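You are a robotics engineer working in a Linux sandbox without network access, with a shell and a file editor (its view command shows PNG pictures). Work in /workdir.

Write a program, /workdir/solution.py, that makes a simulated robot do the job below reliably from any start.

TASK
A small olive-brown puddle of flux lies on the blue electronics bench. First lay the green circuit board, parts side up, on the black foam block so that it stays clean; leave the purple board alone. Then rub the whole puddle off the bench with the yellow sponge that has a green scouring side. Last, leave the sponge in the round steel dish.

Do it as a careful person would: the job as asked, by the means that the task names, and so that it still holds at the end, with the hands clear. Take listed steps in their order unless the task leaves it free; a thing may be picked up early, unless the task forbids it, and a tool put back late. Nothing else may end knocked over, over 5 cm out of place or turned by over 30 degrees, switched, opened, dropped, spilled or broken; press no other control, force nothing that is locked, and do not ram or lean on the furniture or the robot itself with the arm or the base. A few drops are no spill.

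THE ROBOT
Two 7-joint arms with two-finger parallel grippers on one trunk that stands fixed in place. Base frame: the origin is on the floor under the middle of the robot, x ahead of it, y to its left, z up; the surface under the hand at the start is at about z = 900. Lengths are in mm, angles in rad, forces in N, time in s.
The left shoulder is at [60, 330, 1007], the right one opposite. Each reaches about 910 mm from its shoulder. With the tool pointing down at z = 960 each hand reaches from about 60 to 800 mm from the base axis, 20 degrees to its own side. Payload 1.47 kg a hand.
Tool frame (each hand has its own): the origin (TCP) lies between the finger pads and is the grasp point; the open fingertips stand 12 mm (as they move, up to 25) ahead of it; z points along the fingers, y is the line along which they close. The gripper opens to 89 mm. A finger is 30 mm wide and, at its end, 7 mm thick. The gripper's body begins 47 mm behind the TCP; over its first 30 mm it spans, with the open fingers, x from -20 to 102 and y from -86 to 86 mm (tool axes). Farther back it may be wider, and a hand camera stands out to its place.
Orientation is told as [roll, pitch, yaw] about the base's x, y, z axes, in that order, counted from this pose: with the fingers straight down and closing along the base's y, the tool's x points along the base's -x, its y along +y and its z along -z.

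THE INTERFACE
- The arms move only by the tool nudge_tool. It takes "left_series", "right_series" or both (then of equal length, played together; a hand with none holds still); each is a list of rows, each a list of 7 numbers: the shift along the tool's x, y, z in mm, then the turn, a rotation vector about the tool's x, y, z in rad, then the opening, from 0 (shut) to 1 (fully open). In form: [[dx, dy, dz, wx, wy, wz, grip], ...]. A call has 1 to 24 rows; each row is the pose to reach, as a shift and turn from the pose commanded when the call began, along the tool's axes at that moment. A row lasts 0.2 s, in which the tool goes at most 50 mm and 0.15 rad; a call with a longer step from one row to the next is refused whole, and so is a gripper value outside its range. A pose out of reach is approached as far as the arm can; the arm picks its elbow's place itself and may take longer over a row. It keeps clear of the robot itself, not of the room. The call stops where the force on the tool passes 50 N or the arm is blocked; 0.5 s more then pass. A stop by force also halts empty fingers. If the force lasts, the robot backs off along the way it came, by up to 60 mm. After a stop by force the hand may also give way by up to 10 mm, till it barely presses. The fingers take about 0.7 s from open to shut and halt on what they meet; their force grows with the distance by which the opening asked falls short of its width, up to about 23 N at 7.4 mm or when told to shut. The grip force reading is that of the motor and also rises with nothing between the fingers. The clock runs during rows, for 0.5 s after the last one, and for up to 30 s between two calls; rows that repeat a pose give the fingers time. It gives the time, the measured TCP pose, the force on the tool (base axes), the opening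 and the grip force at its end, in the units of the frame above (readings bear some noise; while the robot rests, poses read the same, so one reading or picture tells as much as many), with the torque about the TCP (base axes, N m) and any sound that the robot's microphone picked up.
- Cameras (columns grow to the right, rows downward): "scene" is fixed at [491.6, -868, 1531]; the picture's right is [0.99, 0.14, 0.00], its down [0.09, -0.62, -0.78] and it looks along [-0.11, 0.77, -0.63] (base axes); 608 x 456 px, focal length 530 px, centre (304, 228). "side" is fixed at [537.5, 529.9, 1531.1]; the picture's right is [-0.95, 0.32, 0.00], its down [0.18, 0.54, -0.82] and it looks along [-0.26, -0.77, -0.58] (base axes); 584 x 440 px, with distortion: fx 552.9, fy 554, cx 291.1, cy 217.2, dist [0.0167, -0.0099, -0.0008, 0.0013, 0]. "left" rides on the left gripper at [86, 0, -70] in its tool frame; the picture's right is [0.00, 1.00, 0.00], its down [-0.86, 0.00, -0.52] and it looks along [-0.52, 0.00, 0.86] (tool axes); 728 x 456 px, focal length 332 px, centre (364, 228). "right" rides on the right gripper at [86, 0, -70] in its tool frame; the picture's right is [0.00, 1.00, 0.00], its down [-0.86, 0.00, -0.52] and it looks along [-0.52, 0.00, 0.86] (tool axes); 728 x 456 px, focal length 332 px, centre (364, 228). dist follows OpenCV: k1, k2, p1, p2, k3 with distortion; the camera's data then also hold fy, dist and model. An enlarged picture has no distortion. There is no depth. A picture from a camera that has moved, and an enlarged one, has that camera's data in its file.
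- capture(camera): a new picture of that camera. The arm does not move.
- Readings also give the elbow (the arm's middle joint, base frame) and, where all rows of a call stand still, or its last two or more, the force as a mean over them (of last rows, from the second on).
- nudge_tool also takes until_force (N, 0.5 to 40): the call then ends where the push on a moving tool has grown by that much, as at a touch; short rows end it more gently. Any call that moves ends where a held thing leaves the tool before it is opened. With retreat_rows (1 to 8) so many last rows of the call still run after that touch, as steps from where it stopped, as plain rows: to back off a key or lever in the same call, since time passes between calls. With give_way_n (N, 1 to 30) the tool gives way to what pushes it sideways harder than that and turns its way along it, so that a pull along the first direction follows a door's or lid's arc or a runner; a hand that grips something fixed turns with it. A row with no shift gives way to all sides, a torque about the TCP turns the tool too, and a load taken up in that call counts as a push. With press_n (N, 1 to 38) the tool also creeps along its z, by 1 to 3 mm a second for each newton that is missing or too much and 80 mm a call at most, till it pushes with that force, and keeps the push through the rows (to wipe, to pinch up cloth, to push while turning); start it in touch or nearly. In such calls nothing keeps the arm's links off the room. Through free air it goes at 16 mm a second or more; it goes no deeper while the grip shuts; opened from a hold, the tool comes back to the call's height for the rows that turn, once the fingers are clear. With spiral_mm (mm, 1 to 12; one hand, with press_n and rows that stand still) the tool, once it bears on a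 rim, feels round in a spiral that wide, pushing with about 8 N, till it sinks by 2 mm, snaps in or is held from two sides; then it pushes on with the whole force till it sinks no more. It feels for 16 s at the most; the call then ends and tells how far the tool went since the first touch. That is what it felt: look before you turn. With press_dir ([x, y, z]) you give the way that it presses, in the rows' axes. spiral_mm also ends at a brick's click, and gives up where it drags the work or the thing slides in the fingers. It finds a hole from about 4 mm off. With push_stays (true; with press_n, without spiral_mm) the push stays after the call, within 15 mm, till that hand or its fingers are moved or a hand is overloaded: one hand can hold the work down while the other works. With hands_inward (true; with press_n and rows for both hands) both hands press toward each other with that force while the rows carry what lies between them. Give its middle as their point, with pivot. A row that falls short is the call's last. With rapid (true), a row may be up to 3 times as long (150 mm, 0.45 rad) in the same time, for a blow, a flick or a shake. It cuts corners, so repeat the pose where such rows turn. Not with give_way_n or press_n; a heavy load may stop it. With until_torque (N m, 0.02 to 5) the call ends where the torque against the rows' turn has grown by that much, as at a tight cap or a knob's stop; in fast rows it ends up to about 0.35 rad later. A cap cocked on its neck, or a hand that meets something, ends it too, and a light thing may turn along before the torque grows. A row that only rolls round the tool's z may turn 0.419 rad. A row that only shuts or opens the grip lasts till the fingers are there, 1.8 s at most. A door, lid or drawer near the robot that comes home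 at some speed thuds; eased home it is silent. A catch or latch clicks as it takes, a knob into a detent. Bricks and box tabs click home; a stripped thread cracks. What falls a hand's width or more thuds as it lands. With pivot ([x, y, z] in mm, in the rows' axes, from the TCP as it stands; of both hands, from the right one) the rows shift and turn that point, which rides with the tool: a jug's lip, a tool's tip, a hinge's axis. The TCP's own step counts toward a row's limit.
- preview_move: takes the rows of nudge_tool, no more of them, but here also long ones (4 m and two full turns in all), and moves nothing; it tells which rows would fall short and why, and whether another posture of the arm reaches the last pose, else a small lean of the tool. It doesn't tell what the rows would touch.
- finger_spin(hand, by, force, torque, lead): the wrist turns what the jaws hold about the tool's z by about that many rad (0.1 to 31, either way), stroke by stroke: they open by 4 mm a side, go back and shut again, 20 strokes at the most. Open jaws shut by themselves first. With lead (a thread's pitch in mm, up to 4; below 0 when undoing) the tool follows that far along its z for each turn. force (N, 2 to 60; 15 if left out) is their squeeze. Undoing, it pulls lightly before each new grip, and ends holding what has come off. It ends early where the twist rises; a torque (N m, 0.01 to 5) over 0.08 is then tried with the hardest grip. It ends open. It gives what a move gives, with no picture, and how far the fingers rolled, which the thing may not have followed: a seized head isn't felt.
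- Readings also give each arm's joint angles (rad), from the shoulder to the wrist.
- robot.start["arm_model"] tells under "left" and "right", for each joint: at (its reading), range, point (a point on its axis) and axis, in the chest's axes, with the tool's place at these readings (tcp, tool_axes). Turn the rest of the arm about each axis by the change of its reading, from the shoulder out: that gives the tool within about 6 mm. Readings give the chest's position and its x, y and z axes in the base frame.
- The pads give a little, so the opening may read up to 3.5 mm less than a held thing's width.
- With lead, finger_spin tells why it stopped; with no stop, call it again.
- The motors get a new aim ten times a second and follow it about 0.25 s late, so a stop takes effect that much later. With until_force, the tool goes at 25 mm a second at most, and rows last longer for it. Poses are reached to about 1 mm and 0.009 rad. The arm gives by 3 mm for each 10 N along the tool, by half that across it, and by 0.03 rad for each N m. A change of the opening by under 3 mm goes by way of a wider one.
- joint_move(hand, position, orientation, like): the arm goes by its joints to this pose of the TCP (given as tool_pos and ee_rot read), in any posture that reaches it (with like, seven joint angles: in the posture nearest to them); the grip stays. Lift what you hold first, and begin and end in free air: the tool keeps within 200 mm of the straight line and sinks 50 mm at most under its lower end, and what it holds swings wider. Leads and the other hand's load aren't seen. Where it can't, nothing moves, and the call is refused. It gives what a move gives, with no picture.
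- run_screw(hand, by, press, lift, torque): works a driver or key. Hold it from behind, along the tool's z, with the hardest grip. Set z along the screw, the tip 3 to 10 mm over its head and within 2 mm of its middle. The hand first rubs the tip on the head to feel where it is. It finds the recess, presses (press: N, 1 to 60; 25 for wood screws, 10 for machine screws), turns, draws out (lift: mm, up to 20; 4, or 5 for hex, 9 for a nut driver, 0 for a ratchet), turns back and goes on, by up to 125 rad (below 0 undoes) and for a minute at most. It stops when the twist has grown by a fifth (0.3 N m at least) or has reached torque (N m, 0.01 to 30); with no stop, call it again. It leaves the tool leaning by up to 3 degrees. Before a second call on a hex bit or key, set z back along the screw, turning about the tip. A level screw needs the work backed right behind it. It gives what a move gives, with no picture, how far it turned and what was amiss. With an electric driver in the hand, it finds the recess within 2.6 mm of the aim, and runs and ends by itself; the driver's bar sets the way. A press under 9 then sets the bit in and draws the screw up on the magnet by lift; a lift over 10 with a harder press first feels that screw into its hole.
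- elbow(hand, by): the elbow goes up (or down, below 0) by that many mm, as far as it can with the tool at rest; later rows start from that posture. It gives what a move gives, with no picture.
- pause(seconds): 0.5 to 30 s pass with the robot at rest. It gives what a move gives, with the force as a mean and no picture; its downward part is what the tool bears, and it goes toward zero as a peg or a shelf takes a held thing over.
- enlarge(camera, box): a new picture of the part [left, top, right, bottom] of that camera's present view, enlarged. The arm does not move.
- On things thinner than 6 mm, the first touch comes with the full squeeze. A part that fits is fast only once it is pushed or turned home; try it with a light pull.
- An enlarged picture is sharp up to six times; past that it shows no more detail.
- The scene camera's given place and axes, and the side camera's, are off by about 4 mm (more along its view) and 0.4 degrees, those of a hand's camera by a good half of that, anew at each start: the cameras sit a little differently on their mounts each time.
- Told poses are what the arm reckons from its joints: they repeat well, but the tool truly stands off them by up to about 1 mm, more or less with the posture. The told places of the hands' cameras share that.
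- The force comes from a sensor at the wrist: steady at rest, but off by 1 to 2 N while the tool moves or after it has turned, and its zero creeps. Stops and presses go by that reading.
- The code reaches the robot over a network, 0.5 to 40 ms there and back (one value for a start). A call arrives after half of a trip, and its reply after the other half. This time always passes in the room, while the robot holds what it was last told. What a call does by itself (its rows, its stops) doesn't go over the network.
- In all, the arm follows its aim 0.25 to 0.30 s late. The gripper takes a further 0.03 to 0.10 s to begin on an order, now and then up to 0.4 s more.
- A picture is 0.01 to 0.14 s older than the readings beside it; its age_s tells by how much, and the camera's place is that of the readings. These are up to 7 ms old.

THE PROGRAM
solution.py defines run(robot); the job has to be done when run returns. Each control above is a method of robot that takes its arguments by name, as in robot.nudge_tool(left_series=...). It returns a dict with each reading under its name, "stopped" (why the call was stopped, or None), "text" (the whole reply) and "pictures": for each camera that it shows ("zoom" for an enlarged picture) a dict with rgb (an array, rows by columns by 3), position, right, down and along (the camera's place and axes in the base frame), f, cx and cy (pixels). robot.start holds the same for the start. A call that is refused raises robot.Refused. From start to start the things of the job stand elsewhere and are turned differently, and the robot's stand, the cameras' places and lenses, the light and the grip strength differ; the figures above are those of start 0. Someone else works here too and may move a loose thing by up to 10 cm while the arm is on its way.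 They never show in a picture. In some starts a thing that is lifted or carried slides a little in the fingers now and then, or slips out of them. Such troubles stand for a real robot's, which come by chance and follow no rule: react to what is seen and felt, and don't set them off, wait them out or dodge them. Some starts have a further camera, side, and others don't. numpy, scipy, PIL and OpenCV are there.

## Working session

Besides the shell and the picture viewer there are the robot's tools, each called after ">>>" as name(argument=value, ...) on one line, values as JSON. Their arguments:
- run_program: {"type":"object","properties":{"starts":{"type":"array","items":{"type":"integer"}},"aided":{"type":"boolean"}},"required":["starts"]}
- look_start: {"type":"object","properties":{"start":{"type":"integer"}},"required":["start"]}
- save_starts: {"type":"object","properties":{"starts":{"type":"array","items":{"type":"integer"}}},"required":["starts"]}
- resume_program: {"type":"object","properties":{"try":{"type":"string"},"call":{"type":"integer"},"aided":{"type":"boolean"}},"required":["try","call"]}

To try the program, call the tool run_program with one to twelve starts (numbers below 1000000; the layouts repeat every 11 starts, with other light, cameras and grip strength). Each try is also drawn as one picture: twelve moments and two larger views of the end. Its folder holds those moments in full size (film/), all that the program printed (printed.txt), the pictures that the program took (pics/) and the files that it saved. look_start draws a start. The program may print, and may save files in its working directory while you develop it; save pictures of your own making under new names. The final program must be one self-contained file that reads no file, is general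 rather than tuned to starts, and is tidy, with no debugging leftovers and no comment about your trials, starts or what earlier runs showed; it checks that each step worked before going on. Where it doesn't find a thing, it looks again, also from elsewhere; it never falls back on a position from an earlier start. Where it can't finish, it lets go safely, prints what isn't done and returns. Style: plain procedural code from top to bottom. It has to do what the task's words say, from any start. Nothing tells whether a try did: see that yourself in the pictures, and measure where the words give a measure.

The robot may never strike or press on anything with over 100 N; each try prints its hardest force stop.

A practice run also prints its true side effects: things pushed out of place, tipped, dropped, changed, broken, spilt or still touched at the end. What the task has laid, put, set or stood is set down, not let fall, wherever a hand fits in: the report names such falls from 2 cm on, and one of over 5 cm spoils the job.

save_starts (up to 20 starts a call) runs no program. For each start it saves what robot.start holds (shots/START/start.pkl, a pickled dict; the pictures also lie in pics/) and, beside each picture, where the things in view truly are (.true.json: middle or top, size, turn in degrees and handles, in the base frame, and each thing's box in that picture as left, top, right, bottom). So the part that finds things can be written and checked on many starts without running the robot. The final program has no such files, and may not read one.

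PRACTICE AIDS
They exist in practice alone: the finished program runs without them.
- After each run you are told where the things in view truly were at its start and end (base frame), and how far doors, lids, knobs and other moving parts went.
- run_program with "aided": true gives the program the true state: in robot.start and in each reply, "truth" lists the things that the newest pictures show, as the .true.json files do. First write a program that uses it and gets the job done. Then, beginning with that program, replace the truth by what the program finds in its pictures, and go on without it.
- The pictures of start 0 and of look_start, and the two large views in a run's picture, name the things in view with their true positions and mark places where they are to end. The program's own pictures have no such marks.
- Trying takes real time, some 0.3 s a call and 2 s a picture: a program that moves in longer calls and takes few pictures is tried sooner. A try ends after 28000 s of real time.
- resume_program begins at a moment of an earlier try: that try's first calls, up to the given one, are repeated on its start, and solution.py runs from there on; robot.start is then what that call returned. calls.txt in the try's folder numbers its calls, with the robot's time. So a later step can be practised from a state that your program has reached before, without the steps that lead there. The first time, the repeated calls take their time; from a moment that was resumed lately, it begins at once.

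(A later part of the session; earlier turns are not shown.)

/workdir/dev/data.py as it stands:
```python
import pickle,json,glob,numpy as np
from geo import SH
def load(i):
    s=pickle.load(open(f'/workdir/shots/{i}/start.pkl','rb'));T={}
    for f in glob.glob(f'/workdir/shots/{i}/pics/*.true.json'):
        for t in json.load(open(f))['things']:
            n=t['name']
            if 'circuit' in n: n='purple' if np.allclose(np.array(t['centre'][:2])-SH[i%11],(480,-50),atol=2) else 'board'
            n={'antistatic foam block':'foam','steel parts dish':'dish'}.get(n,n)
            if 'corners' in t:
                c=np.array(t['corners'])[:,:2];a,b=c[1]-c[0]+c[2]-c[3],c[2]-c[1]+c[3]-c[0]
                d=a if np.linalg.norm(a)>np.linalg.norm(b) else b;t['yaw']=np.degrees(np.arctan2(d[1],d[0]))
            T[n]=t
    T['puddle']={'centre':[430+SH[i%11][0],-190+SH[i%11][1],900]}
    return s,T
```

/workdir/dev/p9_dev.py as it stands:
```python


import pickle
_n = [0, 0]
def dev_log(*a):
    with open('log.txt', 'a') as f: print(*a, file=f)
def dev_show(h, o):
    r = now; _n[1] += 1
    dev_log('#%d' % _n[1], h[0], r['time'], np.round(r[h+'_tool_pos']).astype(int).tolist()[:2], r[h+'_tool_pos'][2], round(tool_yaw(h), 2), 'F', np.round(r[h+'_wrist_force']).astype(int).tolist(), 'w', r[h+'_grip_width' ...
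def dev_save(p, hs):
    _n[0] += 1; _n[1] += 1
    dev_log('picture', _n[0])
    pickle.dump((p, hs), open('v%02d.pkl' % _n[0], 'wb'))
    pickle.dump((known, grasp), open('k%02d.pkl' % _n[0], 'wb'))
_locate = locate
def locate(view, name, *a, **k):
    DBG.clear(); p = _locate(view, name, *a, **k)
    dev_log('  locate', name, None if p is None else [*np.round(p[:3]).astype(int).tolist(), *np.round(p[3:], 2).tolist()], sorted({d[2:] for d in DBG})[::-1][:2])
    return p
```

```bash
cd /workdir && cat dev/build.sh && wc -l dev/p*.py && cat dev/p0_head.py dev/p1_motion.py
```

```text
cd /workdir
if [ "$1" = final ]; then cat dev/p0_head.py dev/p1_motion.py dev/p2_vision.py dev/p3_job.py | grep -v '#DEV' > solution.py
else cat dev/p0_head.py dev/p1_motion.py dev/p2_vision.py dev/p3_job.py dev/p9_dev.py $1 > solution.py; fi
python3 -m py_compile solution.py
   37 dev/p0_head.py
  112 dev/p1_motion.py
  267 dev/p2_vision.py
  454 dev/p3_job.py
   19 dev/p9_dev.py
  889 total
"""Lay the green board on the foam, rub the flux off the bench, leave the sponge in the dish.

The right hand does the work and finds things with its own camera; the left one stands aside.
Lengths are in mm, angles in rad, forces in N, all in the base frame. Heights count from the bench.
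A thing's place is [x, y, height, yaw, tilt about x, tilt about y] of the middle of its top face.
"""
import cv2
import numpy as np
from scipy import ndimage
from scipy.optimize import minimize
from scipy.spatial.transform import Rotation

BENCH_Z = 900.0
BENCH_RGB = np.array([90.0, 140.0, 175.0])   # pictures are balanced to give the bench this colour

# Length, width, thickness and corner radius of the part by which each thing is recognised:
# the bare board, the whole foam block, the sponge's green layer and the dish's rim.
SHAPES = {"board": (90.5, 60.5, 1.6, 0.5), "foam": (88, 58, 22, 2),
          "sponge": (91, 61, 6, 7), "dish": (149, 149, 0, 74.5)}
HEIGHTS = {"board": 1.6, "foam": 22.0, "sponge": 32.0, "dish": 42.0}
CONNECTOR_OFFSET = 37.0                      # from the board's middle to a grip on its yellow connector
CONNECTOR_WIDTH = 30.0

FULL_OPENING = 89.0
TOOL_DOWN = np.diag([-1.0, 1.0, -1.0])
SHOULDER = {"left": np.array([60.0, 330.0]), "right": np.array([60.0, -330.0])}
REACH = 760.0                                # things are sought within this distance of the shoulder
TRAVEL_HEIGHT = 140.0
SURVEY_HEIGHT = 280.0
SURVEY_SPOTS = [(290, -120), (290, -430), (380, -250), (290, 60), (270, -650)]

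SPONGE_SQUEEZE = 40.0                        # opening asked for while holding the sponge
RUB_FORCE = 6.0

now = {}      # the robot's latest readings, and the opening last asked of each hand
known = {}    # where things were last seen
grasp = {}    # how the held thing sits in the hand, and where it was taken from


# ---------------------------------------------------------------- moving

def wrap(angle, period=2 * np.pi):
    return (angle + period / 2) % period - period / 2


def turned(yaw):
    """The matrix whose columns are the level directions along and across this yaw."""
    return np.array([[np.cos(yaw), -np.sin(yaw)], [np.sin(yaw), np.cos(yaw)]])


def tool_pose(hand="right"):
    axes = Rotation.from_euler("xyz", now[hand + "_ee_rot"]).as_matrix() @ TOOL_DOWN
    return np.array(now[hand + "_tool_pos"]), axes


def wrist_angle(xy, yaw, hand="right"):
    """The last joint's angle that this yaw takes at this spot, with the elbow up."""
    ahead, leftward = np.asarray(xy[:2]) - SHOULDER[hand]
    return (1 if hand == "left" else -1) * (yaw - np.arctan2(leftward, ahead)) - np.pi


def tool_yaw(hand="right"):
    """The hand's yaw, counting the whole turn that the wrist has wound up."""
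    position, axes = tool_pose(hand)
    yaw = np.arctan2(-axes[1, 0] - axes[0, 1], axes[1, 1] - axes[0, 0])
    turns = np.round((now[hand + "_joint angles"][6] - wrist_angle(position, yaw, hand)) / (2 * np.pi))
    return yaw + (1 if hand == "left" else -1) * 2 * np.pi * turns


def choose_yaw(xy, wishes, turn_cost):
    """The best of the wished (yaw, cost) and their half turns: in the wrist's range, clear of equipment."""
    options = []
    for wish, cost in wishes:
        for yaw in wrap(wish) + np.pi * np.arange(-4, 3):
            wrist = abs(wrist_angle(xy, yaw))
            if wrist < 3.3:
                along, across = ((known["equipment"] - xy[:2]) @ turned(yaw)).T
                under_camera = (along > -125) & (along < 0) & (np.abs(across) < 40)
                under_fingers = (np.abs(along) < 30) & (np.abs(across) < 90)
                crowding = 0.5 * (under_camera | under_fingers).sum()
                strain = 2 * max(wrist - 2.7, 0) + max(abs(wrap(yaw)) - 1.7, 0)
                options.append((cost + crowding + strain + turn_cost * abs(yaw - tool_yaw()) ** 2, yaw))
    return min(options)[1]


def nudge(robot, steps, hand="right", **options):
    """Play rows of shifts and turns with the opening last asked. Returns why it stopped, or None."""
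    rows = [[*map(float, step), now[hand + "_opening"] / FULL_OPENING] for step in steps]
    now.update(robot.nudge_tool(**{hand + "_series": rows}, **options))
    dev_show(hand, options)  #DEV
    return now["stopped"]


def set_opening(robot, opening):
    now["right_opening"] = float(opening)
    nudge(robot, [np.zeros(6)] * 3)


def move(robot, target, yaw=None, tilt=(0, 0), step=45.0, hand="right", **options):
    """Go straight to a pose, easing in and out unless feeling for a touch. Returns why it stopped, or None."""
    start, axes = tool_pose(hand)
    start_tilt = np.array([axes[1, 2], -axes[0, 2]])
    start_tilt /= np.sinc(np.arcsin(np.linalg.norm(start_tilt)) / np.pi)
    first = np.array([*start, tool_yaw(hand), *start_tilt])
    way = np.array([*target, first[3] if yaw is None else yaw, *tilt]) - first
    count = max(np.linalg.norm(way[:3]) / step, np.linalg.norm(way[3:]) / 0.13, 1)
    if "until_force" in options:
        shares = np.linspace(0, 1, int(np.ceil(count)) + 1)[1:]
    else:
        speeds = [0.3, 0.7, *np.ones(max(int(np.ceil(count)) - 2, 0)), 0.7, 0.3]
        shares = np.cumsum(speeds) / np.sum(speeds)
    for part in np.array_split(shares, (len(shares) + 21) // 22):
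        position, axes = tool_pose(hand)
        steps = []
        for pose in first + part[:, None] * way:
            turn = Rotation.from_matrix(axes.T @ body_axes(pose) @ TOOL_DOWN)
            steps.append([*(axes.T @ (pose[:3] - position)), *turn.as_rotvec()])
        if nudge(robot, steps, hand, **options):
            return now["stopped"]
        if np.linalg.norm(tool_pose(hand)[0] - pose[:3]) > 5 or abs(tool_yaw(hand) - pose[3]) > 0.02:
            if "until_force" not in options:
                nudge(robot, [np.zeros(6)] * 2, hand)
            if np.linalg.norm(tool_pose(hand)[0] - pose[:3]) > 5 or abs(tool_yaw(hand) - pose[3]) > 0.02:
                dev_log("fell short", pose.round(2).tolist())  #DEV
                return "fell short"
    return None


def go_to_height(robot, height, step=45.0):
    return move(robot, [*tool_pose()[0][:2], BENCH_Z + height], step=step)


def travel(robot, target, yaw, tilt=(0, 0)):
    """Take the empty hand to a pose, passing over the loose things. Wide turns are made near the robot."""
    position = tool_pose()[0]
    turn = yaw - tool_yaw()
    if np.linalg.norm(position[:2] - target[:2]) > 25 or abs(turn) > 0.3:
        level = max(target[2], BENCH_Z + TRAVEL_HEIGHT)
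        if position[2] < BENCH_Z + TRAVEL_HEIGHT - 10:
            go_to_height(robot, TRAVEL_HEIGHT)
        if abs(turn) > 2.4:
            move(robot, [min(position[0], 330), position[1], max(level, position[2])])
            rolls = np.linspace(0, -turn / 3, int(abs(turn) / 3 / 0.35) + 2)[1:]
            for _ in range(3):
                nudge(robot, [[0, 0, 0, 0, 0, roll] for roll in rolls])
        stop = move(robot, [*target[:2], level], yaw)
        if stop or (level == target[2] and not np.any(tilt)):
            return stop
    return move(robot, target, yaw, tilt, step=30)
```

```bash
cd /workdir && cat dev/p2_vision.py
```

```text
# ---------------------------------------------------------------- pictures

def tip_reach(opening):
    """How far the fingertips stand ahead of the TCP at this opening."""
    return float(np.interp(opening, [0, 49, 59, 67, 76, 89], [24.3, 23.1, 21.4, 19.6, 16.8, 12]))


def project(view, points):
    rel = np.asarray(points, float) - view["position"]
    depth = np.maximum(rel @ view["along"], 5.0)
    return np.stack([view["cx"] + view["f"] * (rel @ view["right"]) / depth,
                     view["cy"] + view["f"] * (rel @ view["down"]) / depth], -1)


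def back_project(view, u, v, height=0.0):
    """Where the rays of these pixels meet the level plane at this height over the bench."""
    ray = (view["along"] + np.multiply.outer((u - view["cx"]) / view["f"], view["right"])
           + np.multiply.outer((v - view["cy"]) / view["f"], view["down"]))
    depth = (BENCH_Z + height - view["position"][2]) / np.minimum(ray[..., 2], -0.05)
    return view["position"][:2] + ray[..., :2] * depth[..., None]


def grow(mask, pixels):
    disc = cv2.getStructuringElement(cv2.MORPH_ELLIPSE, (2 * pixels + 1, 2 * pixels + 1))
    return cv2.dilate(mask.astype(np.uint8), disc) > 0


def shrink(mask, pixels):
    return ~grow(~mask, pixels)


def hull_mask(view, pixels):
    mask = np.zeros(view["rgb"].shape[:2], np.uint8)
    if len(pixels):
        cv2.fillConvexPoly(mask, cv2.convexHull(np.round(pixels).astype(np.int32)), 1)
    return mask > 0


def blobs(view, mask, least_area):
    """The connected parts of a mask that cover at least this area of bench, largest first."""
    labels, count = ndimage.label(mask)
    areas = np.bincount(labels.ravel(), view["area"].ravel(), count + 1)[1:]
    return [labels == i + 1 for i in np.argsort(-areas) if areas[i] >= least_area]


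def finger_mask(view, position, axes, opening):
    """The part of a hand camera's picture that its own fingers hide."""
    mask = np.zeros(view["rgb"].shape[:2], bool)
    tip = tip_reach(opening) + 2
    for side in (-1, 1):
        for profile in ([(0, tip), (8, tip), (17, tip - 22), (22, tip - 60), (0, tip - 60)],
                        [(0, tip - 50), (22, tip - 50), (40, -75), (-8, -75)]):
            corners = np.array([(x, side * (opening / 2 + y), z) for x in (-17, 17) for y, z in profile])
            mask |= hull_mask(view, project(view, position + corners @ axes.T))
    return grow(mask, 8)


def read_picture(picture, hand_state=None):
    """A picture with masks of its colours, judged against the bench's own blue."""
    view = dict(picture)
    rgb = cv2.GaussianBlur(picture["rgb"].astype(np.float32), (0, 0), 1.0)
    red, green, blue = rgb.transpose(2, 0, 1)
    bluish = (blue > 1.25 * red) & (green > 1.15 * red) & (blue > green) & (blue < 1.5 * green) & (green > 50)
    if bluish.sum() > 500:
        rgb = rgb * BENCH_RGB / np.median(rgb[bluish], axis=0)
    red, green, blue = (rgb + 8).transpose(2, 0, 1)
    r, b, light = np.log(red / green), np.log(blue / green), green / (BENCH_RGB[1] + 8)

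    rows, columns = np.indices(r.shape)
    view["xy"] = back_project(view, columns, rows)
    down, across = np.gradient(view["xy"], axis=(0, 1))
    view["area"] = np.abs(down[..., 0] * across[..., 1] - down[..., 1] * across[..., 0])
    view["warmth"] = r - b
    view["fingers"] = np.zeros(r.shape, bool)
    if hand_state:
        dark = (light < 0.45) & (np.abs(r) < 0.25) & (np.abs(b) < 0.25)
        view["fingers"] = finger_mask(view, *hand_state) & shrink(grow(dark, 5), 3)
    grey = (np.abs(r) < 0.2) & (np.abs(b) < 0.25) & (b - r < 0.33)
    colours = {"bench": (r < -0.2) & (r > -0.9) & (b > 0.02) & (b < 0.45) & (b - r >= 0.33),
               "green": (b < -0.06) & (r < 0.35 * b) & ((r < -0.38) | (green - red > 30)),
               "yellow": (b < -0.4) & (r >= 0.35 * b) & (r < 0.35),
               "olive": (b < -0.05) & (b > -0.55) & (r > -0.38) & (r < -0.08),
               "purple": (b > 0.4) & (r > 0.03),
               "black": grey & (light < 0.6),
               "steel": grey & (light > 0.4)}
    for name, mask in colours.items():
        view[name] = mask & ~view["fingers"]
    return view


def body_axes(place):
    return cv2.Rodrigues(np.array([*place[4:], 0.0]))[0] @ cv2.Rodrigues(np.array([0.0, 0.0, place[3]]))[0]


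def body_points(name, place):
    length, width, thickness, radius = SHAPES[name]
    angles = (np.arange(24) + 0.5) * np.pi / 12
    unit = np.stack([np.cos(angles), np.sin(angles)], 1)
    ring = np.sign(unit) * [length / 2 - radius, width / 2 - radius] + unit * radius
    points = np.vstack([np.insert(ring, 2, z, axis=1) for z in (-thickness, 0)])
    return points @ body_axes(place).T + [place[0], place[1], BENCH_Z + place[2]]


def outline(view, name, place):
    pixels = project(view, body_points(name, place)[0])
    return pixels[cv2.convexHull(pixels.astype(np.float32), returnPoints=False)[:, 0]]


def fit_outline(view, name, row_sums, place, free):
    """Vary the free entries of a place till the thing's outline encloses the most evidence."""
    unit = np.array([1, 1, 1, 0.02, 0.03, 0.03])[free]

    def varied(change):
        result = np.array(place, float)
        result[free] += change * unit
        return result

    def loss(change):
        corners = outline(view, name, varied(change))
        edges = np.roll(corners, -1, axis=0) - corners
        samples = corners[:, None] + edges[:, None] * np.linspace(0.02, 0.98, 25)[:, None]
        sums = ndimage.map_coordinates(row_sums, [samples[..., 1] + 1, samples[..., 0] + 0.5],
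                                       order=1, mode="nearest")
        return -sums.mean(axis=1) @ edges[:, 1]

    change = np.zeros(len(free))
    for size in (12, 4):
        simplex = change + size * np.vstack([np.zeros(len(free)), np.eye(len(free))])
        best = minimize(loss, change, method="Nelder-Mead",
                        options={"initial_simplex": simplex, "xatol": 0.2, "fatol": 2, "maxfev": 400})
        change = best.x
    return varied(change), -best.fun


def own_pixels(view, name):
    """Masks of the pixels that look like a thing, and of those that tell nothing about it."""
    green, yellow, fingers = view["green"], view["yellow"], view["fingers"]
    if name == "sponge":
        return green, fingers
    if name == "dish":
        hidden = fingers | grow(green | yellow, 2) | (view["black"] | (view["warmth"] > 0)) & ~view["steel"]
        return view["steel"] & ~hidden, hidden
    board = np.zeros_like(green)
    for blob in blobs(view, shrink(grow(green | shrink(view["olive"], 1), 3), 3), 500):
        if green[blob].mean() > 0.15:
            board |= hull_mask(view, np.argwhere(blob & ~grow(yellow, 4))[:, ::-1])
    board &= ~view["bench"] & ~fingers
    if name == "board":
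        return board, fingers | yellow & ~board
    hidden = fingers | grow(board | yellow, 2)
    return view["black"] & ~hidden, hidden


def ring_guesses(view, evidence):
    """Rough places for the dish: where a circle like its rim has steel inside and none outside."""
    x, y = np.meshgrid(np.arange(150, 900, 4.0), np.arange(-900, 500, 4.0), indexing="ij")
    pixels = project(view, np.stack([x, y, np.full(x.shape, BENCH_Z + HEIGHTS["dish"])], -1))
    plan = ndimage.map_coordinates(evidence, [pixels[..., 1], pixels[..., 0]], order=1)
    beyond = np.hypot(*np.mgrid[-24:25, -24:25]) * 4 - SHAPES["dish"][3]
    inner, outer = beyond < 0, (beyond > 0) & (beyond < 16)
    match = cv2.filter2D(plan, -1, inner / inner.sum() - outer / outer.sum(), borderType=cv2.BORDER_CONSTANT)
    peaks = np.argwhere((match == ndimage.maximum_filter(match, 21)) & (match > 0.3))
    for i, j in sorted(peaks, key=lambda peak: -match[tuple(peak)])[:4]:
        yield [x[i, j], y[i, j], HEIGHTS["dish"], 0, 0, 0]


def blob_guesses(view, name, own, height):
    """Rough places for a thing, two for each blob of its colour and about its size."""
    length, width, thickness, _ = SHAPES[name]
    solid = shrink(grow(own, 2), 2)
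    if name == "foam":
        solid = grow(shrink(solid, 5), 5)
    for blob in blobs(view, solid, 0.2 * length * width):
        rows, columns = np.nonzero(blob)
        points = back_project(view, columns, rows, height - thickness / 2)
        centre, sides, degrees = cv2.minAreaRect(points.astype(np.float32))
        if max(sides) < 2.2 * length:
            for quarter in (0, 90):
                yield [*centre, height, np.radians(degrees + quarter), 0, 0]


def judge(view, name, place, own, hidden):
    """How well the picture shows this thing at this place (1 at best), and the share of it in sight."""
    corners = outline(view, name, place)
    whole = cv2.contourArea(corners.astype(np.float32))
    inside = hull_mask(view, corners)
    core = shrink(inside, 3) & ~hidden
    around = grow(inside, 3 + int(min(np.sqrt(whole) / 15, 20))) & ~grow(inside, 2) & ~hidden
    if core.sum() < 100 or around.sum() < 30:
        return 0.0, 0.0
    if name in ("board", "sponge"):
        has_parts = view["green"][core].mean() < 0.94
        looks_right = has_parts == (name == "board")
    else:
        looks_right = view["bench"][around].mean() > 0.4
    return looks_right * (own[inside & ~hidden].mean() - own[around].mean()), (inside & ~hidden).sum() / whole


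def locate(view, name, hint=None, least_seen=0.6, may_lean=False):
    """The place of a thing in one picture, or None. With a hint, it is sought near that place only."""
    own, hidden = own_pixels(view, name)
    evidence = np.where(own, 1.0, np.where(hidden, -0.02, -1.0))
    row_sums = np.cumsum(np.pad(cv2.GaussianBlur(evidence, (0, 0), 1.0), 1), axis=1)
    if name == "dish":
        guesses = ring_guesses(view, evidence)
    else:
        guesses = blob_guesses(view, name, own, HEIGHTS[name] if hint is None else hint[2])
    guesses = [guess for guess in guesses if np.linalg.norm(guess[:2] - SHOULDER["right"]) < REACH]
    if hint is not None:
        guesses = [hint] + [guess for guess in guesses if np.linalg.norm(guess[:2] - hint[:2]) < 170]

    best, best_score = None, 0.55 if name == "dish" else 0.72
    for guess in guesses:
        place, gain = fit_outline(view, name, row_sums, guess, [0, 1] if name == "dish" else [0, 1, 3])
        if may_lean and gain > 0:
            for free in ([0, 1, 2, 3], [0, 1, 2, 3, 4, 5]):
                other, other_gain = fit_outline(view, name, row_sums, place, free)
                differs = abs(other[2] - place[2]) > 9 or np.linalg.norm(other[4:] - place[4:]) > 0.15
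                if differs and other_gain > 1.025 * gain and other[2] > HEIGHTS[name] - 5:
                    place, gain = other, other_gain
        score, seen = judge(view, name, place, own, hidden)
        DBG.append((name, np.round(place, 2).tolist(), round(float(score), 2), round(float(seen), 2)))  #DEV
        if score > best_score + 0.01 and seen >= least_seen:
            best, best_score = place, score
    return best


def grid_points(points):
    """Bench points thinned out to one for each 10 mm square."""
    return np.unique(np.round(np.reshape(points, (-1, 2)) / 10), axis=0) * 10


def find_puddle(view):
    """Bench points of the largest olive blob that has bare bench all round it."""
    for blob in blobs(view, grow(shrink(view["olive"], 2), 2), 300):
        around = grow(blob, 7) & ~grow(blob, 3)
        cut_off = blob[[0, -1]].any() or blob[:, [0, -1]].any() or view["fingers"][around].any()
        if not cut_off and view["bench"][around].mean() > 0.8:
            return grid_points(view["xy"][blob])
    return grid_points([])


def find_smears(view, centre):
    """Blobs round a spot that are less blue than the bench and belong to no larger thing."""
    distance = np.linalg.norm(view["xy"] - centre, axis=2)
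    patch = (distance < 65) & ~grow(view["fingers"], 10)
    for blob in blobs(view, ~view["bench"], 50):
        if distance[blob].max() > 80 or (view["green"] | view["yellow"] | view["purple"])[blob].mean() > 0.2:
            patch &= ~grow(blob, 14)
    if not (patch & view["bench"]).any():
        return blobs(view, patch, 8)
    warmth = cv2.GaussianBlur(view["warmth"], (0, 0), 2.0)
    dev_log("warmth", np.round(np.percentile(warmth[patch] - np.median(warmth[patch]), [90, 99, 99.9, 100]), 3), round(view["area"][patch].sum()))  #DEV
    return blobs(view, patch & (warmth > np.median(warmth[patch & view["bench"]]) + 0.11), 8)


def find_equipment(view, dish):
    """Bench points under or behind the large things that stand on the bench."""
    on_bench = hull_mask(view, np.argwhere(blobs(view, view["bench"], 0)[0])[:, ::-1])
    covered = on_bench & ~view["bench"] & ~view["fingers"]
    if dish is not None:
        covered &= ~grow(hull_mask(view, outline(view, "dish", dish)), 5)
    large = blobs(view, grow(shrink(covered, 4), 4), 25000)
    return grid_points(view["xy"][np.any(large, axis=0)] if large else [])
DBG=[]  #DEV
```

```bash
cd /workdir && cat dev/p3_job.py dev/p9_dev.py
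```

```text
# ---------------------------------------------------------------- looking for things

def look(robot):
    picture = robot.capture(camera="right")["pictures"]["right"]
    dev_save(picture, (*tool_pose(), now["right_grip_width"]))  #DEV
    return read_picture(picture, (*tool_pose(), now["right_grip_width"]))


def take_note(view):
    """Note from a wide picture what has to be kept clear of, and whatever wasn't known yet."""
    for name in HEIGHTS:
        if known[name] is None:
            known[name] = locate(view, name, least_seen=0.75)
    puddle = find_puddle(view)
    if len(puddle) > len(known["puddle"]):
        known["puddle"] = puddle
    for blob in blobs(view, shrink(grow(view["purple"], 4), 4), 1500)[:1]:
        known["purple"] = grid_points(np.vstack([known["purple"], view["xy"][blob]]))
    known["equipment"] = grid_points(np.vstack([known["equipment"], find_equipment(view, known["dish"])]))


def survey(robot, spot):
    """Look over the bench, about straight ahead, from high above a spot."""
    now["right_opening"] = FULL_OPENING
    yaw = choose_yaw(spot, [(wish, 2 * abs(wish)) for wish in np.arange(-1.2, 1.3, 0.2)], 0.02)
    travel(robot, np.array([*spot, BENCH_Z + SURVEY_HEIGHT]), yaw)
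    view = look(robot)
    take_note(view)
    return view


def lying_flat(name, xy, yaw):
    return np.array([*xy[:2], HEIGHTS[name], yaw, 0, 0])


def find(robot, name):
    """Look for a thing with the empty hand: where it was last seen, then all over the bench."""
    last = lying_flat(name, known[name], known[name][3])
    now["right_opening"] = FULL_OPENING
    travel(robot, np.array([*last[:2], BENCH_Z + TRAVEL_HEIGHT + 20]), choose_yaw(last, [(tool_yaw(), 0)], 0.1))
    view = look(robot)
    place = locate(view, name, last, 0.35, may_lean=name in ("board", "sponge"))
    spots = sorted(SURVEY_SPOTS, key=lambda spot: np.linalg.norm(spot - last[:2]))
    while place is None and spots:
        view = survey(robot, spots.pop(0))
        place = locate(view, name)
    if place is None:
        raise RuntimeError(f"the {name} is nowhere to be seen")
    known[name] = place
    return view


def get_bearings(robot):
    """Put the left hand aside and look until everything of the job has been seen."""
    start_views = [read_picture(robot.start["pictures"][hand], (*tool_pose(hand), now[hand + "_grip_width"]))
                   for hand in SHOULDER]
    move(robot, [300, tool_pose("left")[0][1] + 60, BENCH_Z + 300], hand="left")
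    move(robot, [260, 420, BENCH_Z + 300], tool_yaw("left") + 0.9, hand="left")
    for spot in SURVEY_SPOTS:
        survey(robot, spot)
        while start_views:
            take_note(start_views.pop())
        missing = [name for name in (*HEIGHTS, "puddle") if known[name] is None or not len(known[name])]
        if not missing:
            return
    raise RuntimeError("nowhere to be seen: " + ", ".join(missing))


# ---------------------------------------------------------------- picking up

def holding():
    """Whether something keeps the fingers from closing as far as they were told."""
    return now["right_grip_width"] > now["right_opening"] + 0.8 and now["right_grip_force"] > 3


def hover_over(robot, name):
    """Bring the open hand close over a thing, until a picture shows it lying right below."""
    for _ in range(8):
        place = known[name]
        now["right_opening"] = FULL_OPENING
        z = max(body_points(name, place)[:, 2].max() + 55, BENCH_Z + 75)
        travel(robot, np.array([*place[:2], z]), choose_yaw(place, [(place[3], 0)], 0.03))
        view = look(robot)
        place = locate(view, name, lying_flat(name, place, place[3]), 0.3, may_lean=True)
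        if place is None:
            find(robot, name)
            continue
        place[3] = tool_yaw() + wrap(place[3] - tool_yaw(), np.pi)
        known[name] = place
        if np.linalg.norm(place[:2] - tool_pose()[0][:2]) < 15 and abs(place[3] - tool_yaw()) < 0.15:
            return place, view
    raise RuntimeError(f"the hand can't get over the {name}")


def finger_room(view, name, place, opening):
    """The shift along a thing at which the fingers land on the barest bench, and the area in their way."""
    on_bench = hull_mask(view, np.argwhere(shrink(view["bench"], 3))[:, ::-1])
    itself = grow(hull_mask(view, outline(view, name, place)) | view["yellow"], 6)
    in_way = shrink(on_bench & ~view["bench"] & ~view["fingers"] & ~itself, 2)
    along, across = ((view["xy"][in_way] - place[:2]) @ turned(place[3])).T
    options = []
    for shift in (0, -8, 8, -16, 16):
        under = (np.abs(along - shift) < 17) & (np.abs(across) > 30) & (np.abs(across) < opening / 2 + 10)
        area = view["area"][in_way][under].sum()
        options.append((area + 4 * abs(shift), shift, area))
    dev_log("room", np.round(options)[:, 2].tolist())  #DEV
    return min(options)[1:]


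def reach_down(robot, place, shift, above, opening):
    """Come down square on a thing's top, shifted along it, feeling the way. Returns how far it stopped short."""
    tilt = place[4:] * min(1, 0.55 / max(np.linalg.norm(place[4:]), 0.01))
    up = body_axes([*place[:4], *tilt])[:, 2]
    target = place[:3] + [0, 0, BENCH_Z] + shift * body_axes(place)[:, 0] + above * up
    grasp.update(offset=np.array([-shift, 0.0]), twist=0.0, spot=target[:2], opening=opening)
    now["right_opening"] = float(opening)
    move(robot, target + 32 * up, place[3], tilt, step=25)
    move(robot, target, place[3], tilt, step=4, until_force=4)
    return (tool_pose()[0] - target) @ up


def pinch_board_edges(robot, place, shift):
    """Pinch the board's long edges with the fingertips resting on the bench."""
    if reach_down(robot, place, shift, tip_reach(73) + 5, 73) > 8:
        return False
    under_bench = [*grasp["spot"], BENCH_Z + tip_reach(73) - 8]
    move(robot, under_bench, place[3], step=1.2, until_force=3)
    if tool_pose()[0][2] > BENCH_Z + tip_reach(73) + 2.5:
        set_opening(robot, 66)                  # a finger may be resting on a neighbour
        move(robot, under_bench, place[3], step=1.2, until_force=4)
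    else:
        nudge(robot, [[0, 0, -1.5, 0, 0, 0]])   # the fingertips advance as they close
    set_opening(robot, 50)
    grasp["z"] = tool_pose()[0][2]
    return holding() and 55 < now["right_grip_width"] < 64


def pinch_connector(robot, place, view):
    """Take a leaning, raised or hemmed-in board by its yellow connector."""
    rows, columns = np.nonzero(view["yellow"] & hull_mask(view, outline(view, "board", place)))
    if not len(rows):
        return False
    along, _ = (back_project(view, columns, rows, place[2] + 10).mean(axis=0) - place[:2]) @ turned(place[3])
    lowest = body_points("board", place)[:, 2].min() - BENCH_Z
    place = place - [0, 0, lowest - (HEIGHTS["foam"] if lowest > 13 else 0), 0, 0, 0]
    above = tip_reach(CONNECTOR_WIDTH) + 5
    short = reach_down(robot, place, np.sign(along) * CONNECTOR_OFFSET, above, CONNECTOR_WIDTH + 18)
    if short > 8:
        return False
    set_opening(robot, CONNECTOR_WIDTH - 12)
    grasp["z"] = BENCH_Z + HEIGHTS["board"] + above + short
    return holding()


def grip_board(robot, place, view):
    shift, in_way = finger_room(view, "board", place, 73)
    flat = place[2] == HEIGHTS["board"] and not np.any(place[4:])
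    if flat and in_way < 50 and not grasp.pop("edges_failed", False):
        grasp["edges_failed"] = not pinch_board_edges(robot, place, shift)
        return not grasp["edges_failed"]
    return pinch_connector(robot, place, view)


def grip_sponge(robot, place, view):
    """Squeeze the sponge across its width, with the fingertips well above its underside."""
    shift, _ = finger_room(view, "sponge", place, 76)
    short = reach_down(robot, place, shift, -1, 76)
    if short > 10:
        return False
    set_opening(robot, SPONGE_SQUEEZE)
    grasp["z"] = BENCH_Z + HEIGHTS["sponge"] + 5 + short   # it bulges as it is squeezed
    return holding()


def pick_up(robot, name, clearance):
    """Grasp a thing and lift its underside to this height. Returns whether it came along."""
    place, view = hover_over(robot, name)
    gripped = (grip_board if name == "board" else grip_sponge)(robot, place, view)
    return gripped and lift_to(robot, clearance)


# ---------------------------------------------------------------- carrying and setting down

def lift_to(robot, clearance):
    """Bring the held thing's underside to this height. Returns whether it is still held."""
    return not move(robot, [*tool_pose()[0][:2], grasp["z"] + clearance], step=12) and holding()


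def carry(robot, goal, yaw, keep_off):
    """Carry the held thing level to a spot, round the given bench points. Returns whether it got there."""
    start, z = tool_pose()[0][:2], tool_pose()[0][2]
    goal = goal - turned(yaw) @ grasp["offset"]
    routes = []
    for share in np.mgrid[0:1:5j, 0:1:5j].reshape(2, -1).T:
        via = start + (goal - start) * share
        route = np.vstack([np.linspace(start, via, 12), np.linspace(via, goal, 12)])
        lengths = np.linalg.norm(np.diff(route, axis=0), axis=1)
        gaps = np.linalg.norm(route[1:, None] - keep_off, axis=2).min(axis=1, initial=60)
        routes.append((lengths @ (1 + (60 - gaps) / 20), lengths[:11].sum() / max(lengths.sum(), 1), *via))
    cost, progress, *via = min(routes)
    if cost < routes[0][0] - 10:
        if move(robot, [*via, z], tool_yaw() + progress * (yaw - tool_yaw()), step=25) or not holding():
            return False
    return not move(robot, [*goal, z], yaw, step=25) and holding()


def check_seat(view, name):
    """Note from a picture how the held thing sits in the hand, as it may have slid."""
    position, yaw = tool_pose()[0], tool_yaw()
    expected = lying_flat(name, position[:2] + turned(yaw) @ grasp["offset"], yaw + grasp["twist"])
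    expected[2] += position[2] - grasp["z"]
    place = locate(view, name, expected, 0.4, may_lean=name == "board")
    if place is not None and np.linalg.norm(place[:2] - expected[:2]) < 45:
        grasp.update(offset=(place[:2] - position[:2]) @ turned(yaw), twist=wrap(place[3] - yaw, np.pi))
    return lying_flat(name, position[:2] + turned(yaw) @ grasp["offset"], yaw + grasp["twist"])


def lower_onto(robot, height):
    """Lower the held thing onto something of about this height. Returns the height at which it bore."""
    x, y, z = tool_pose()[0]
    if not move(robot, [x, y, min(grasp["z"] + height + 7, z)], step=4, until_force=3.5):
        move(robot, [x, y, grasp["z"] + height - 16], step=1.5, until_force=3)
    return tool_pose()[0][2] - grasp["z"]


def let_go(robot):
    """Open the fingers just clear of the thing, draw them back and rise."""
    set_opening(robot, max(grasp["opening"], now["right_opening"]))
    nudge(robot, [[0, 0, -back, 0, 0, 0] for back in (6, 16, 30)])
    go_to_height(robot, TRAVEL_HEIGHT + 20)


def start_over(robot, name):
    """Put back a thing that is still held, empty the hand and look for the thing anew."""
    if holding() and tool_pose()[0][2] > grasp["z"] + 12:
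        carry(robot, grasp["spot"] + turned(tool_yaw()) @ grasp["offset"], tool_yaw(), known["purple"])
        if holding():
            lower_onto(robot, 0)
    known[name] = lying_flat(name, tool_pose()[0][:2] + turned(tool_yaw()) @ grasp["offset"], tool_yaw())
    let_go(robot)
    return find(robot, name)


# ---------------------------------------------------------------- step 1: the board

def set_board_on_foam(robot):
    """Carry the held board over the foam, line the two up by sight and lower it till it bears."""
    for _ in range(5):
        foam = known["foam"]
        aligned = foam[3] - grasp["twist"]
        yaw = choose_yaw(foam, [(aligned, 0), (aligned + np.pi / 2, 4)], 0.1)
        if not carry(robot, foam[:2], yaw, np.vstack([known["puddle"], known["purple"]])):
            return False
        view = look(robot)
        board = check_seat(view, "board")
        seen = locate(view, "foam", foam, 0.1)
        if seen is None and view["bench"][hull_mask(view, outline(view, "foam", foam))].mean() > 0.08:
            known["foam_in_doubt"] = True
            return False
        if seen is not None:
            if np.linalg.norm(seen[:2] - foam[:2]) < 8 and abs(wrap(seen[3] - foam[3], np.pi)) < 0.12:
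                seen[3] = foam[3]   # its turn was better seen while it lay in the open
            foam = known["foam"] = seen
        if np.linalg.norm(board[:2] - foam[:2]) < 5 and abs(wrap(board[3] - foam[3], np.pi / 2)) < 0.1:
            break
    if lower_onto(robot, HEIGHTS["foam"]) > 10:
        return holding()
    known["foam_in_doubt"] = True
    if holding():
        lift_to(robot, HEIGHTS["foam"] + 18)
    return False


def board_lies_on_foam(view):
    """Whether the board lies level at the foam's height, with next to no foam showing beside it."""
    board = known["board"]
    under = [*board[:2], board[2] - HEIGHTS["board"], known["foam"][3], 0, 0]
    covered = hull_mask(view, outline(view, "foam", under))
    near = np.linalg.norm(view["xy"] - view["xy"][covered].mean(axis=0), axis=2) < 90
    stray = blobs(view, view["black"] & ~covered, 1)
    showing = sum(view["area"][shrink(blob, 3) & near].sum() for blob in stray if (blob & grow(covered, 2)).any())
    dev_log("foam showing", round(showing))  #DEV
    return 12 < board[2] < 36 and np.linalg.norm(board[4:]) < 0.15 and showing < 700


def lay_board_on_foam(robot):
    for _ in range(8):
        if pick_up(robot, "board", HEIGHTS["foam"] + 18) and set_board_on_foam(robot):
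            known["board"] = known["foam"].copy()
            let_go(robot)
            view = find(robot, "board")
        else:
            print("The board didn't get to the foam; looking for it again.")
            view = start_over(robot, "board")
        if board_lies_on_foam(view):
            return
        foam = locate(view, "foam", known["foam"], 0.3)
        if foam is not None:
            known["foam"] = foam
        if known.pop("foam_in_doubt", False) and foam is None:
            find(robot, "foam")
    raise RuntimeError("the board wouldn't stay in the hand or on the foam")


# ---------------------------------------------------------------- step 2: the puddle

def rub_path(centre, yaw):
    """Spots for the sponge's middle, a row apart: lanes along, lanes across, then a spiral inward."""
    corners = [(0, 0)]
    corners += [(end, lane) for lane in (0, -16, 16) for end in (-30, 30, -30)]
    corners += [(lane, end) for lane in (-20, 0, 20) for end in (28, -28, 28)]
    angles = np.linspace(0, 6 * np.pi, 42)
    radii = np.interp(angles, [0, 2.5 * np.pi, 6 * np.pi], [36, 36, 0])
    corners = np.array(corners + list(zip(radii * np.sin(angles), radii * np.cos(angles))))

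    neighbours = np.vstack([known["purple"], known["equipment"],
                            *(body_points(name, known[name])[:, :2] for name in ("foam", "dish"))])
    neighbours = (neighbours - centre) @ turned(yaw)
    for corner in corners:
        while np.linalg.norm(corner) > 8 and np.all(np.abs(neighbours - corner) < (52, 42), axis=1).any():
            corner *= 0.9
    legs = [np.linspace(a, b, int(np.linalg.norm(b - a) / 17) + 2)[1:] for a, b in zip(corners, corners[1:])]
    return centre + np.vstack(legs) @ turned(yaw).T


def rub(robot, centre):
    """Press the held sponge on the bench and rub round a spot. Returns whether the grip stayed good."""
    check_seat(look(robot), "sponge")
    if np.linalg.norm(grasp["offset"]) > 22 or lower_onto(robot, 0) > 12 or not holding():
        return False
    path = rub_path(centre, tool_yaw()) - turned(tool_yaw()) @ grasp["offset"] / 2
    for part in [np.tile(tool_pose()[0][:2], (5, 1)), *np.array_split(path, (len(path) + 23) // 24)]:
        position, axes = tool_pose()
        steps = [[*(axes.T @ [*(spot - position[:2]), 0]), 0, 0, 0] for spot in part]
        stop = nudge(robot, steps, press_n=RUB_FORCE)
        fingertips = tool_pose()[0][2] - tip_reach(now["right_grip_width"])
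        if stop or not holding() or fingertips < BENCH_Z + 2:
            return False
    return True


def flux_left(robot, centre):
    """Bench points round a spot that still aren't the bench's blue, or None if the sponge was lost."""
    left = []
    if not lift_to(robot, HEIGHTS["dish"] + 15):
        return None
    for ahead in (40, 90):
        if not carry(robot, centre + turned(tool_yaw()) @ [ahead, 0], tool_yaw(), known["purple"]):
            return None
        view = look(robot)
        for blob in find_smears(view, centre):
            left.extend(view["xy"][blob])
    return grid_points(left)


def wipe_puddle(robot):
    """Rub until no flux is to be seen. Ends with the sponge in the hand."""
    middle = spot = (known["puddle"].min(axis=0) + known["puddle"].max(axis=0)) / 2
    for _ in range(8):
        left = None
        if holding() or pick_up(robot, "sponge", 28):
            yaw = choose_yaw(spot, [(wish, abs(wish)) for wish in np.arange(-1.4, 1.5, 0.2)], 0.1)
            if carry(robot, spot, yaw, known["purple"]) and rub(robot, spot):
                grasp["spot"] = middle
                left = flux_left(robot, middle)
        if left is None:
            print("The sponge isn't well in the hand; taking it again.")
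            start_over(robot, "sponge")
        elif len(left):
            print("Some flux is left; rubbing again.")
            spot = (left.min(axis=0) + left.max(axis=0) + middle) / 3
        else:
            return
    raise RuntimeError("flux is still on the bench")


# ---------------------------------------------------------------- step 3: the sponge

def set_sponge_in_dish(robot):
    """Carry the held sponge over the dish, centre it by sight and lower it till it bears."""
    for _ in range(5):
        dish = known["dish"]
        yaw = choose_yaw(dish, [(wish, abs(wish)) for wish in np.arange(-1.4, 1.5, 0.2)], 0.1)
        if not carry(robot, dish[:2], yaw, known["purple"]):
            return False
        view = look(robot)
        sponge = check_seat(view, "sponge")
        dish = locate(view, "dish", dish, 0.1)
        if dish is None:
            known["dish_in_doubt"] = True
            return False
        known["dish"] = dish
        if np.linalg.norm(sponge[:2] - dish[:2]) < 7:
            break
    if lower_onto(robot, 12) < HEIGHTS["dish"] - 12:
        return holding()
    known["dish_in_doubt"] = True
    if holding():
        lift_to(robot, HEIGHTS["dish"] + 25)
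    return False


def sponge_lies_in_dish(view):
    dish, sponge = locate(view, "dish", known["dish"], 0.1), known["sponge"]
    if dish is not None:
        known["dish"] = dish
    return dish is not None and np.linalg.norm(sponge[:2] - dish[:2]) < 22 and np.linalg.norm(sponge[4:]) < 0.2


def leave_sponge_in_dish(robot):
    for _ in range(8):
        if (holding() or pick_up(robot, "sponge", HEIGHTS["dish"] + 15)) and set_sponge_in_dish(robot):
            known["sponge"] = lying_flat("sponge", known["dish"], tool_yaw())
            let_go(robot)
            view = find(robot, "sponge")
        else:
            print("The sponge didn't get into the dish; looking for it again.")
            view = start_over(robot, "sponge")
        if sponge_lies_in_dish(view):
            return
        if known.pop("dish_in_doubt", False):
            find(robot, "dish")
    raise RuntimeError("the sponge wouldn't stay in the hand or in the dish")


# ---------------------------------------------------------------- the job

def clear_away(robot):
    """Set down whatever is still held and take the hand up and back from the work."""
    if holding():
        lower_onto(robot, 0)
        let_go(robot)
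    x, y, _ = tool_pose()[0]
    travel(robot, np.array([min(x, 400), y, BENCH_Z + SURVEY_HEIGHT]), tool_yaw())


def run(robot):
    now.update(robot.start, left_opening=FULL_OPENING, right_opening=FULL_OPENING)
    known.update(dict.fromkeys(HEIGHTS), puddle=grid_points([]), purple=grid_points([]), equipment=grid_points([]))
    grasp.update(z=BENCH_Z + TRAVEL_HEIGHT)
    to_do = ["lay the green board on the foam", "rub off the puddle", "leave the sponge in the dish"]
    try:
        get_bearings(robot)
        for step in (lay_board_on_foam, wipe_puddle, leave_sponge_in_dish):
            step(robot)
            print("Done:", to_do.pop(0))
    except (RuntimeError, robot.Refused) as trouble:
        print(f"Stopped: {trouble}. Not done: {'; '.join(to_do)}.")
    try:
        clear_away(robot)
    except robot.Refused as trouble:
        print(f"The hand couldn't be taken clear: {trouble}")


import pickle
_n = [0, 0]
def dev_log(*a):
    with open('log.txt', 'a') as f: print(*a, file=f)
def dev_show(h, o):
    r = now; _n[1] += 1
    dev_log('#%d' % _n[1], h[0], r['time'], np.round(r[h+'_tool_pos']).astype(int).tolist()[:2], r[h+'_tool_pos'][2], round(tool_yaw(h), 2), 'F', np.round(r[h+'_wrist_force']).astype(int).tolist(), 'w', r[h+'_grip_width'], round(r[h+'_grip_force']), 'q', round(r[h+'_joint angles'][6], 1), *o.values(), (r['stopped'] or '').split('): ')[-1][:24], *[l for l in r['text'].split('\n') if 'sound' in l or 'heard' in l])
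def dev_save(p, hs):
    _n[0] += 1; _n[1] += 1
    dev_log('picture', _n[0])
    pickle.dump((p, hs), open('v%02d.pkl' % _n[0], 'wb'))
    pickle.dump((known, grasp), open('k%02d.pkl' % _n[0], 'wb'))
_locate = locate
def locate(view, name, *a, **k):
    DBG.clear(); p = _locate(view, name, *a, **k)
    dev_log('  locate', name, None if p is None else [*np.round(p[:3]).astype(int).tolist(), *np.round(p[3:], 2).tolist()], sorted({d[2:] for d in DBG})[::-1][:2])
    return p
```

```bash
cd /workdir && sed -i 's/body_points(name, place)\[0\])/body_points(name, place))/' dev/p2_vision.py && bash dev/build.sh && cat dev/tv.py dev/rv.py && export OMP_NUM_THREADS=1 && (time python3 dev/tv.py left,right 0 20 > /tmp/a.txt & python3 dev/tv.py left,right 20 40 > /tmp/b.txt; wait; cat /tmp/a.txt /tmp/b.txt | cut -c1-220)
```

```text
import sys,time;sys.path.insert(0,'/workdir/dev')
exec(open('/workdir/dev/p0_head.py').read()+open('/workdir/dev/p2_vision.py').read())
from data import load
cams=sys.argv[1].split(',');E={};t0=time.time()
for i in range(int(sys.argv[2]),int(sys.argv[3])):
    s,T=load(i)
    for c in cams:
        hs=(np.array(s[c+'_tool_pos']),Rotation.from_euler('xyz',s[c+'_ee_rot']).as_matrix()@TOOL_DOWN,s[c+'_grip_width']) if c in('left','right') else None
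        v=read_picture(s['pictures'][c],hs)
        for n in ('board','foam','sponge','dish','puddle'):
            if n not in T: continue
            t=T[n]
            if 'DBG' in globals(): DBG.clear()
            if n=='puddle':
                p=find_puddle(v);p=None if not len(p) else [*(p.max(0)+p.min(0))/2,0,0];uv=project(v,t['centre']);vis=float(40<uv[0]<690 and 30<uv[1]<270)
            else:
                p=locate(v,n);o=outline(v,n,[*t['centre'][:2],HEIGHTS[n],np.radians(t['yaw']),0,0]);vis=(hull_mask(v,o)&~v['fingers']).sum()/cv2.contourArea(o.astype(np.float32))
            if p is None:
                if vis>0.8: print('MISS',i,c,n,round(vis,2),[d[2:] for d in globals().get('DBG',[]) if np.linalg.norm(np.array(d[1][:2])-t['centre'][:2])<30])
                continue
            e=[p[0]-t['centre'][0],p[1]-t['centre'][1],0 if n in('dish','puddle') else (np.degrees(p[3])-t['yaw']+90)%180-90]
            if np.hypot(*e[:2])>(9 if hs else 18) or abs(e[2])>5 or (n in('board','sponge') and np.any(np.array(p)[[4,5]])): print('BAD',i,c,n,np.round(e,1),round(vis,2),np.round(p,2))
            else: E.setdefault(n,[]).append(e)
for n in E: print(n,len(E[n]),np.mean(E[n],0).round(1),np.std(E[n],0).round(1),np.abs(E[n]).max(0).round(1))
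print(time.time()-t0)
import sys,pickle
from vis import *
d=sys.argv[1];o=[]
for n in sys.argv[2:]:
    p,h=pickle.load(open(f'/workdir/runs/{d}/v{int(n.rstrip("m")):02d}.pkl','rb'))
    I=paint(read_picture(p,h)) if n.endswith('m') else p['rgb'][...,::-1].copy()
    cv2.putText(I,'pic '+n,(40,22),0,0.7,(0,255,255),2);o.append(I)
mont(o,'/workdir/dev/m.png',3 if len(o)!=4 else 2,0.66)
BAD 10 left board [13.3 -2.   8.9] 0.56 [308.28 -65.97   1.6    3.21   0.     0.  ]
MISS 12 right dish 0.9 []
board 33 [ 0.3 -0.7  0. ] [1.8 3.  0.3] [4.8 7.2 0.9]
foam 24 [ 0.1 -0.6 -0.7] [1.8 1.7 0.7] [4.4 4.8 2.6]
dish 20 [-1.4 -0.7  0. ] [2.8 1.6 0. ] [6.6 3.4 0. ]
puddle 38 [ 1.3 -0.1  0. ] [2.2 1.4 0. ] [5. 5. 0.]
sponge 18 [-0.1 -0.4 -0.1] [2.1 2.3 0.3] [4.2 5.  0.5]
20.298611640930176
BAD 20 right board [ -38.7 -239.2   18.3] 0.09 [ 306.31 -390.24    1.6     1.59    0.      0.  ]
BAD 25 left sponge [ 2.2 -9.4 -0.5] 1.04 [ 464.17 -401.43   32.      1.68    0.      0.  ]
MISS 31 left puddle 1.0 []
BAD 36 right dish [ 139.7 -190.3    0. ] 0.53 [ 753.72 -350.25   42.      0.      0.      0.  ]
board 33 [ 0.7 -0.9  0.1] [2.  2.5 0.8] [4.8 6.  4.4]
foam 25 [ 0.8 -0.5 -0.7] [2.  1.6 1.1] [4.1 4.6 3.9]
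dish 26 [-1.5 -0.8  0. ] [2.6 1.5 0. ] [5.9 6.2 0. ]
puddle 36 [ 1.5 -0.1  0. ] [2.6 0.8 0. ] [5. 5. 0.]
sponge 18 [-0.2 -0.3 -0.1] [2.7 2.2 0.4] [6.3 5.5 0.8]
21.979806900024414
real	0m21.031s
user	0m18.085s
sys	0m0.258s
```

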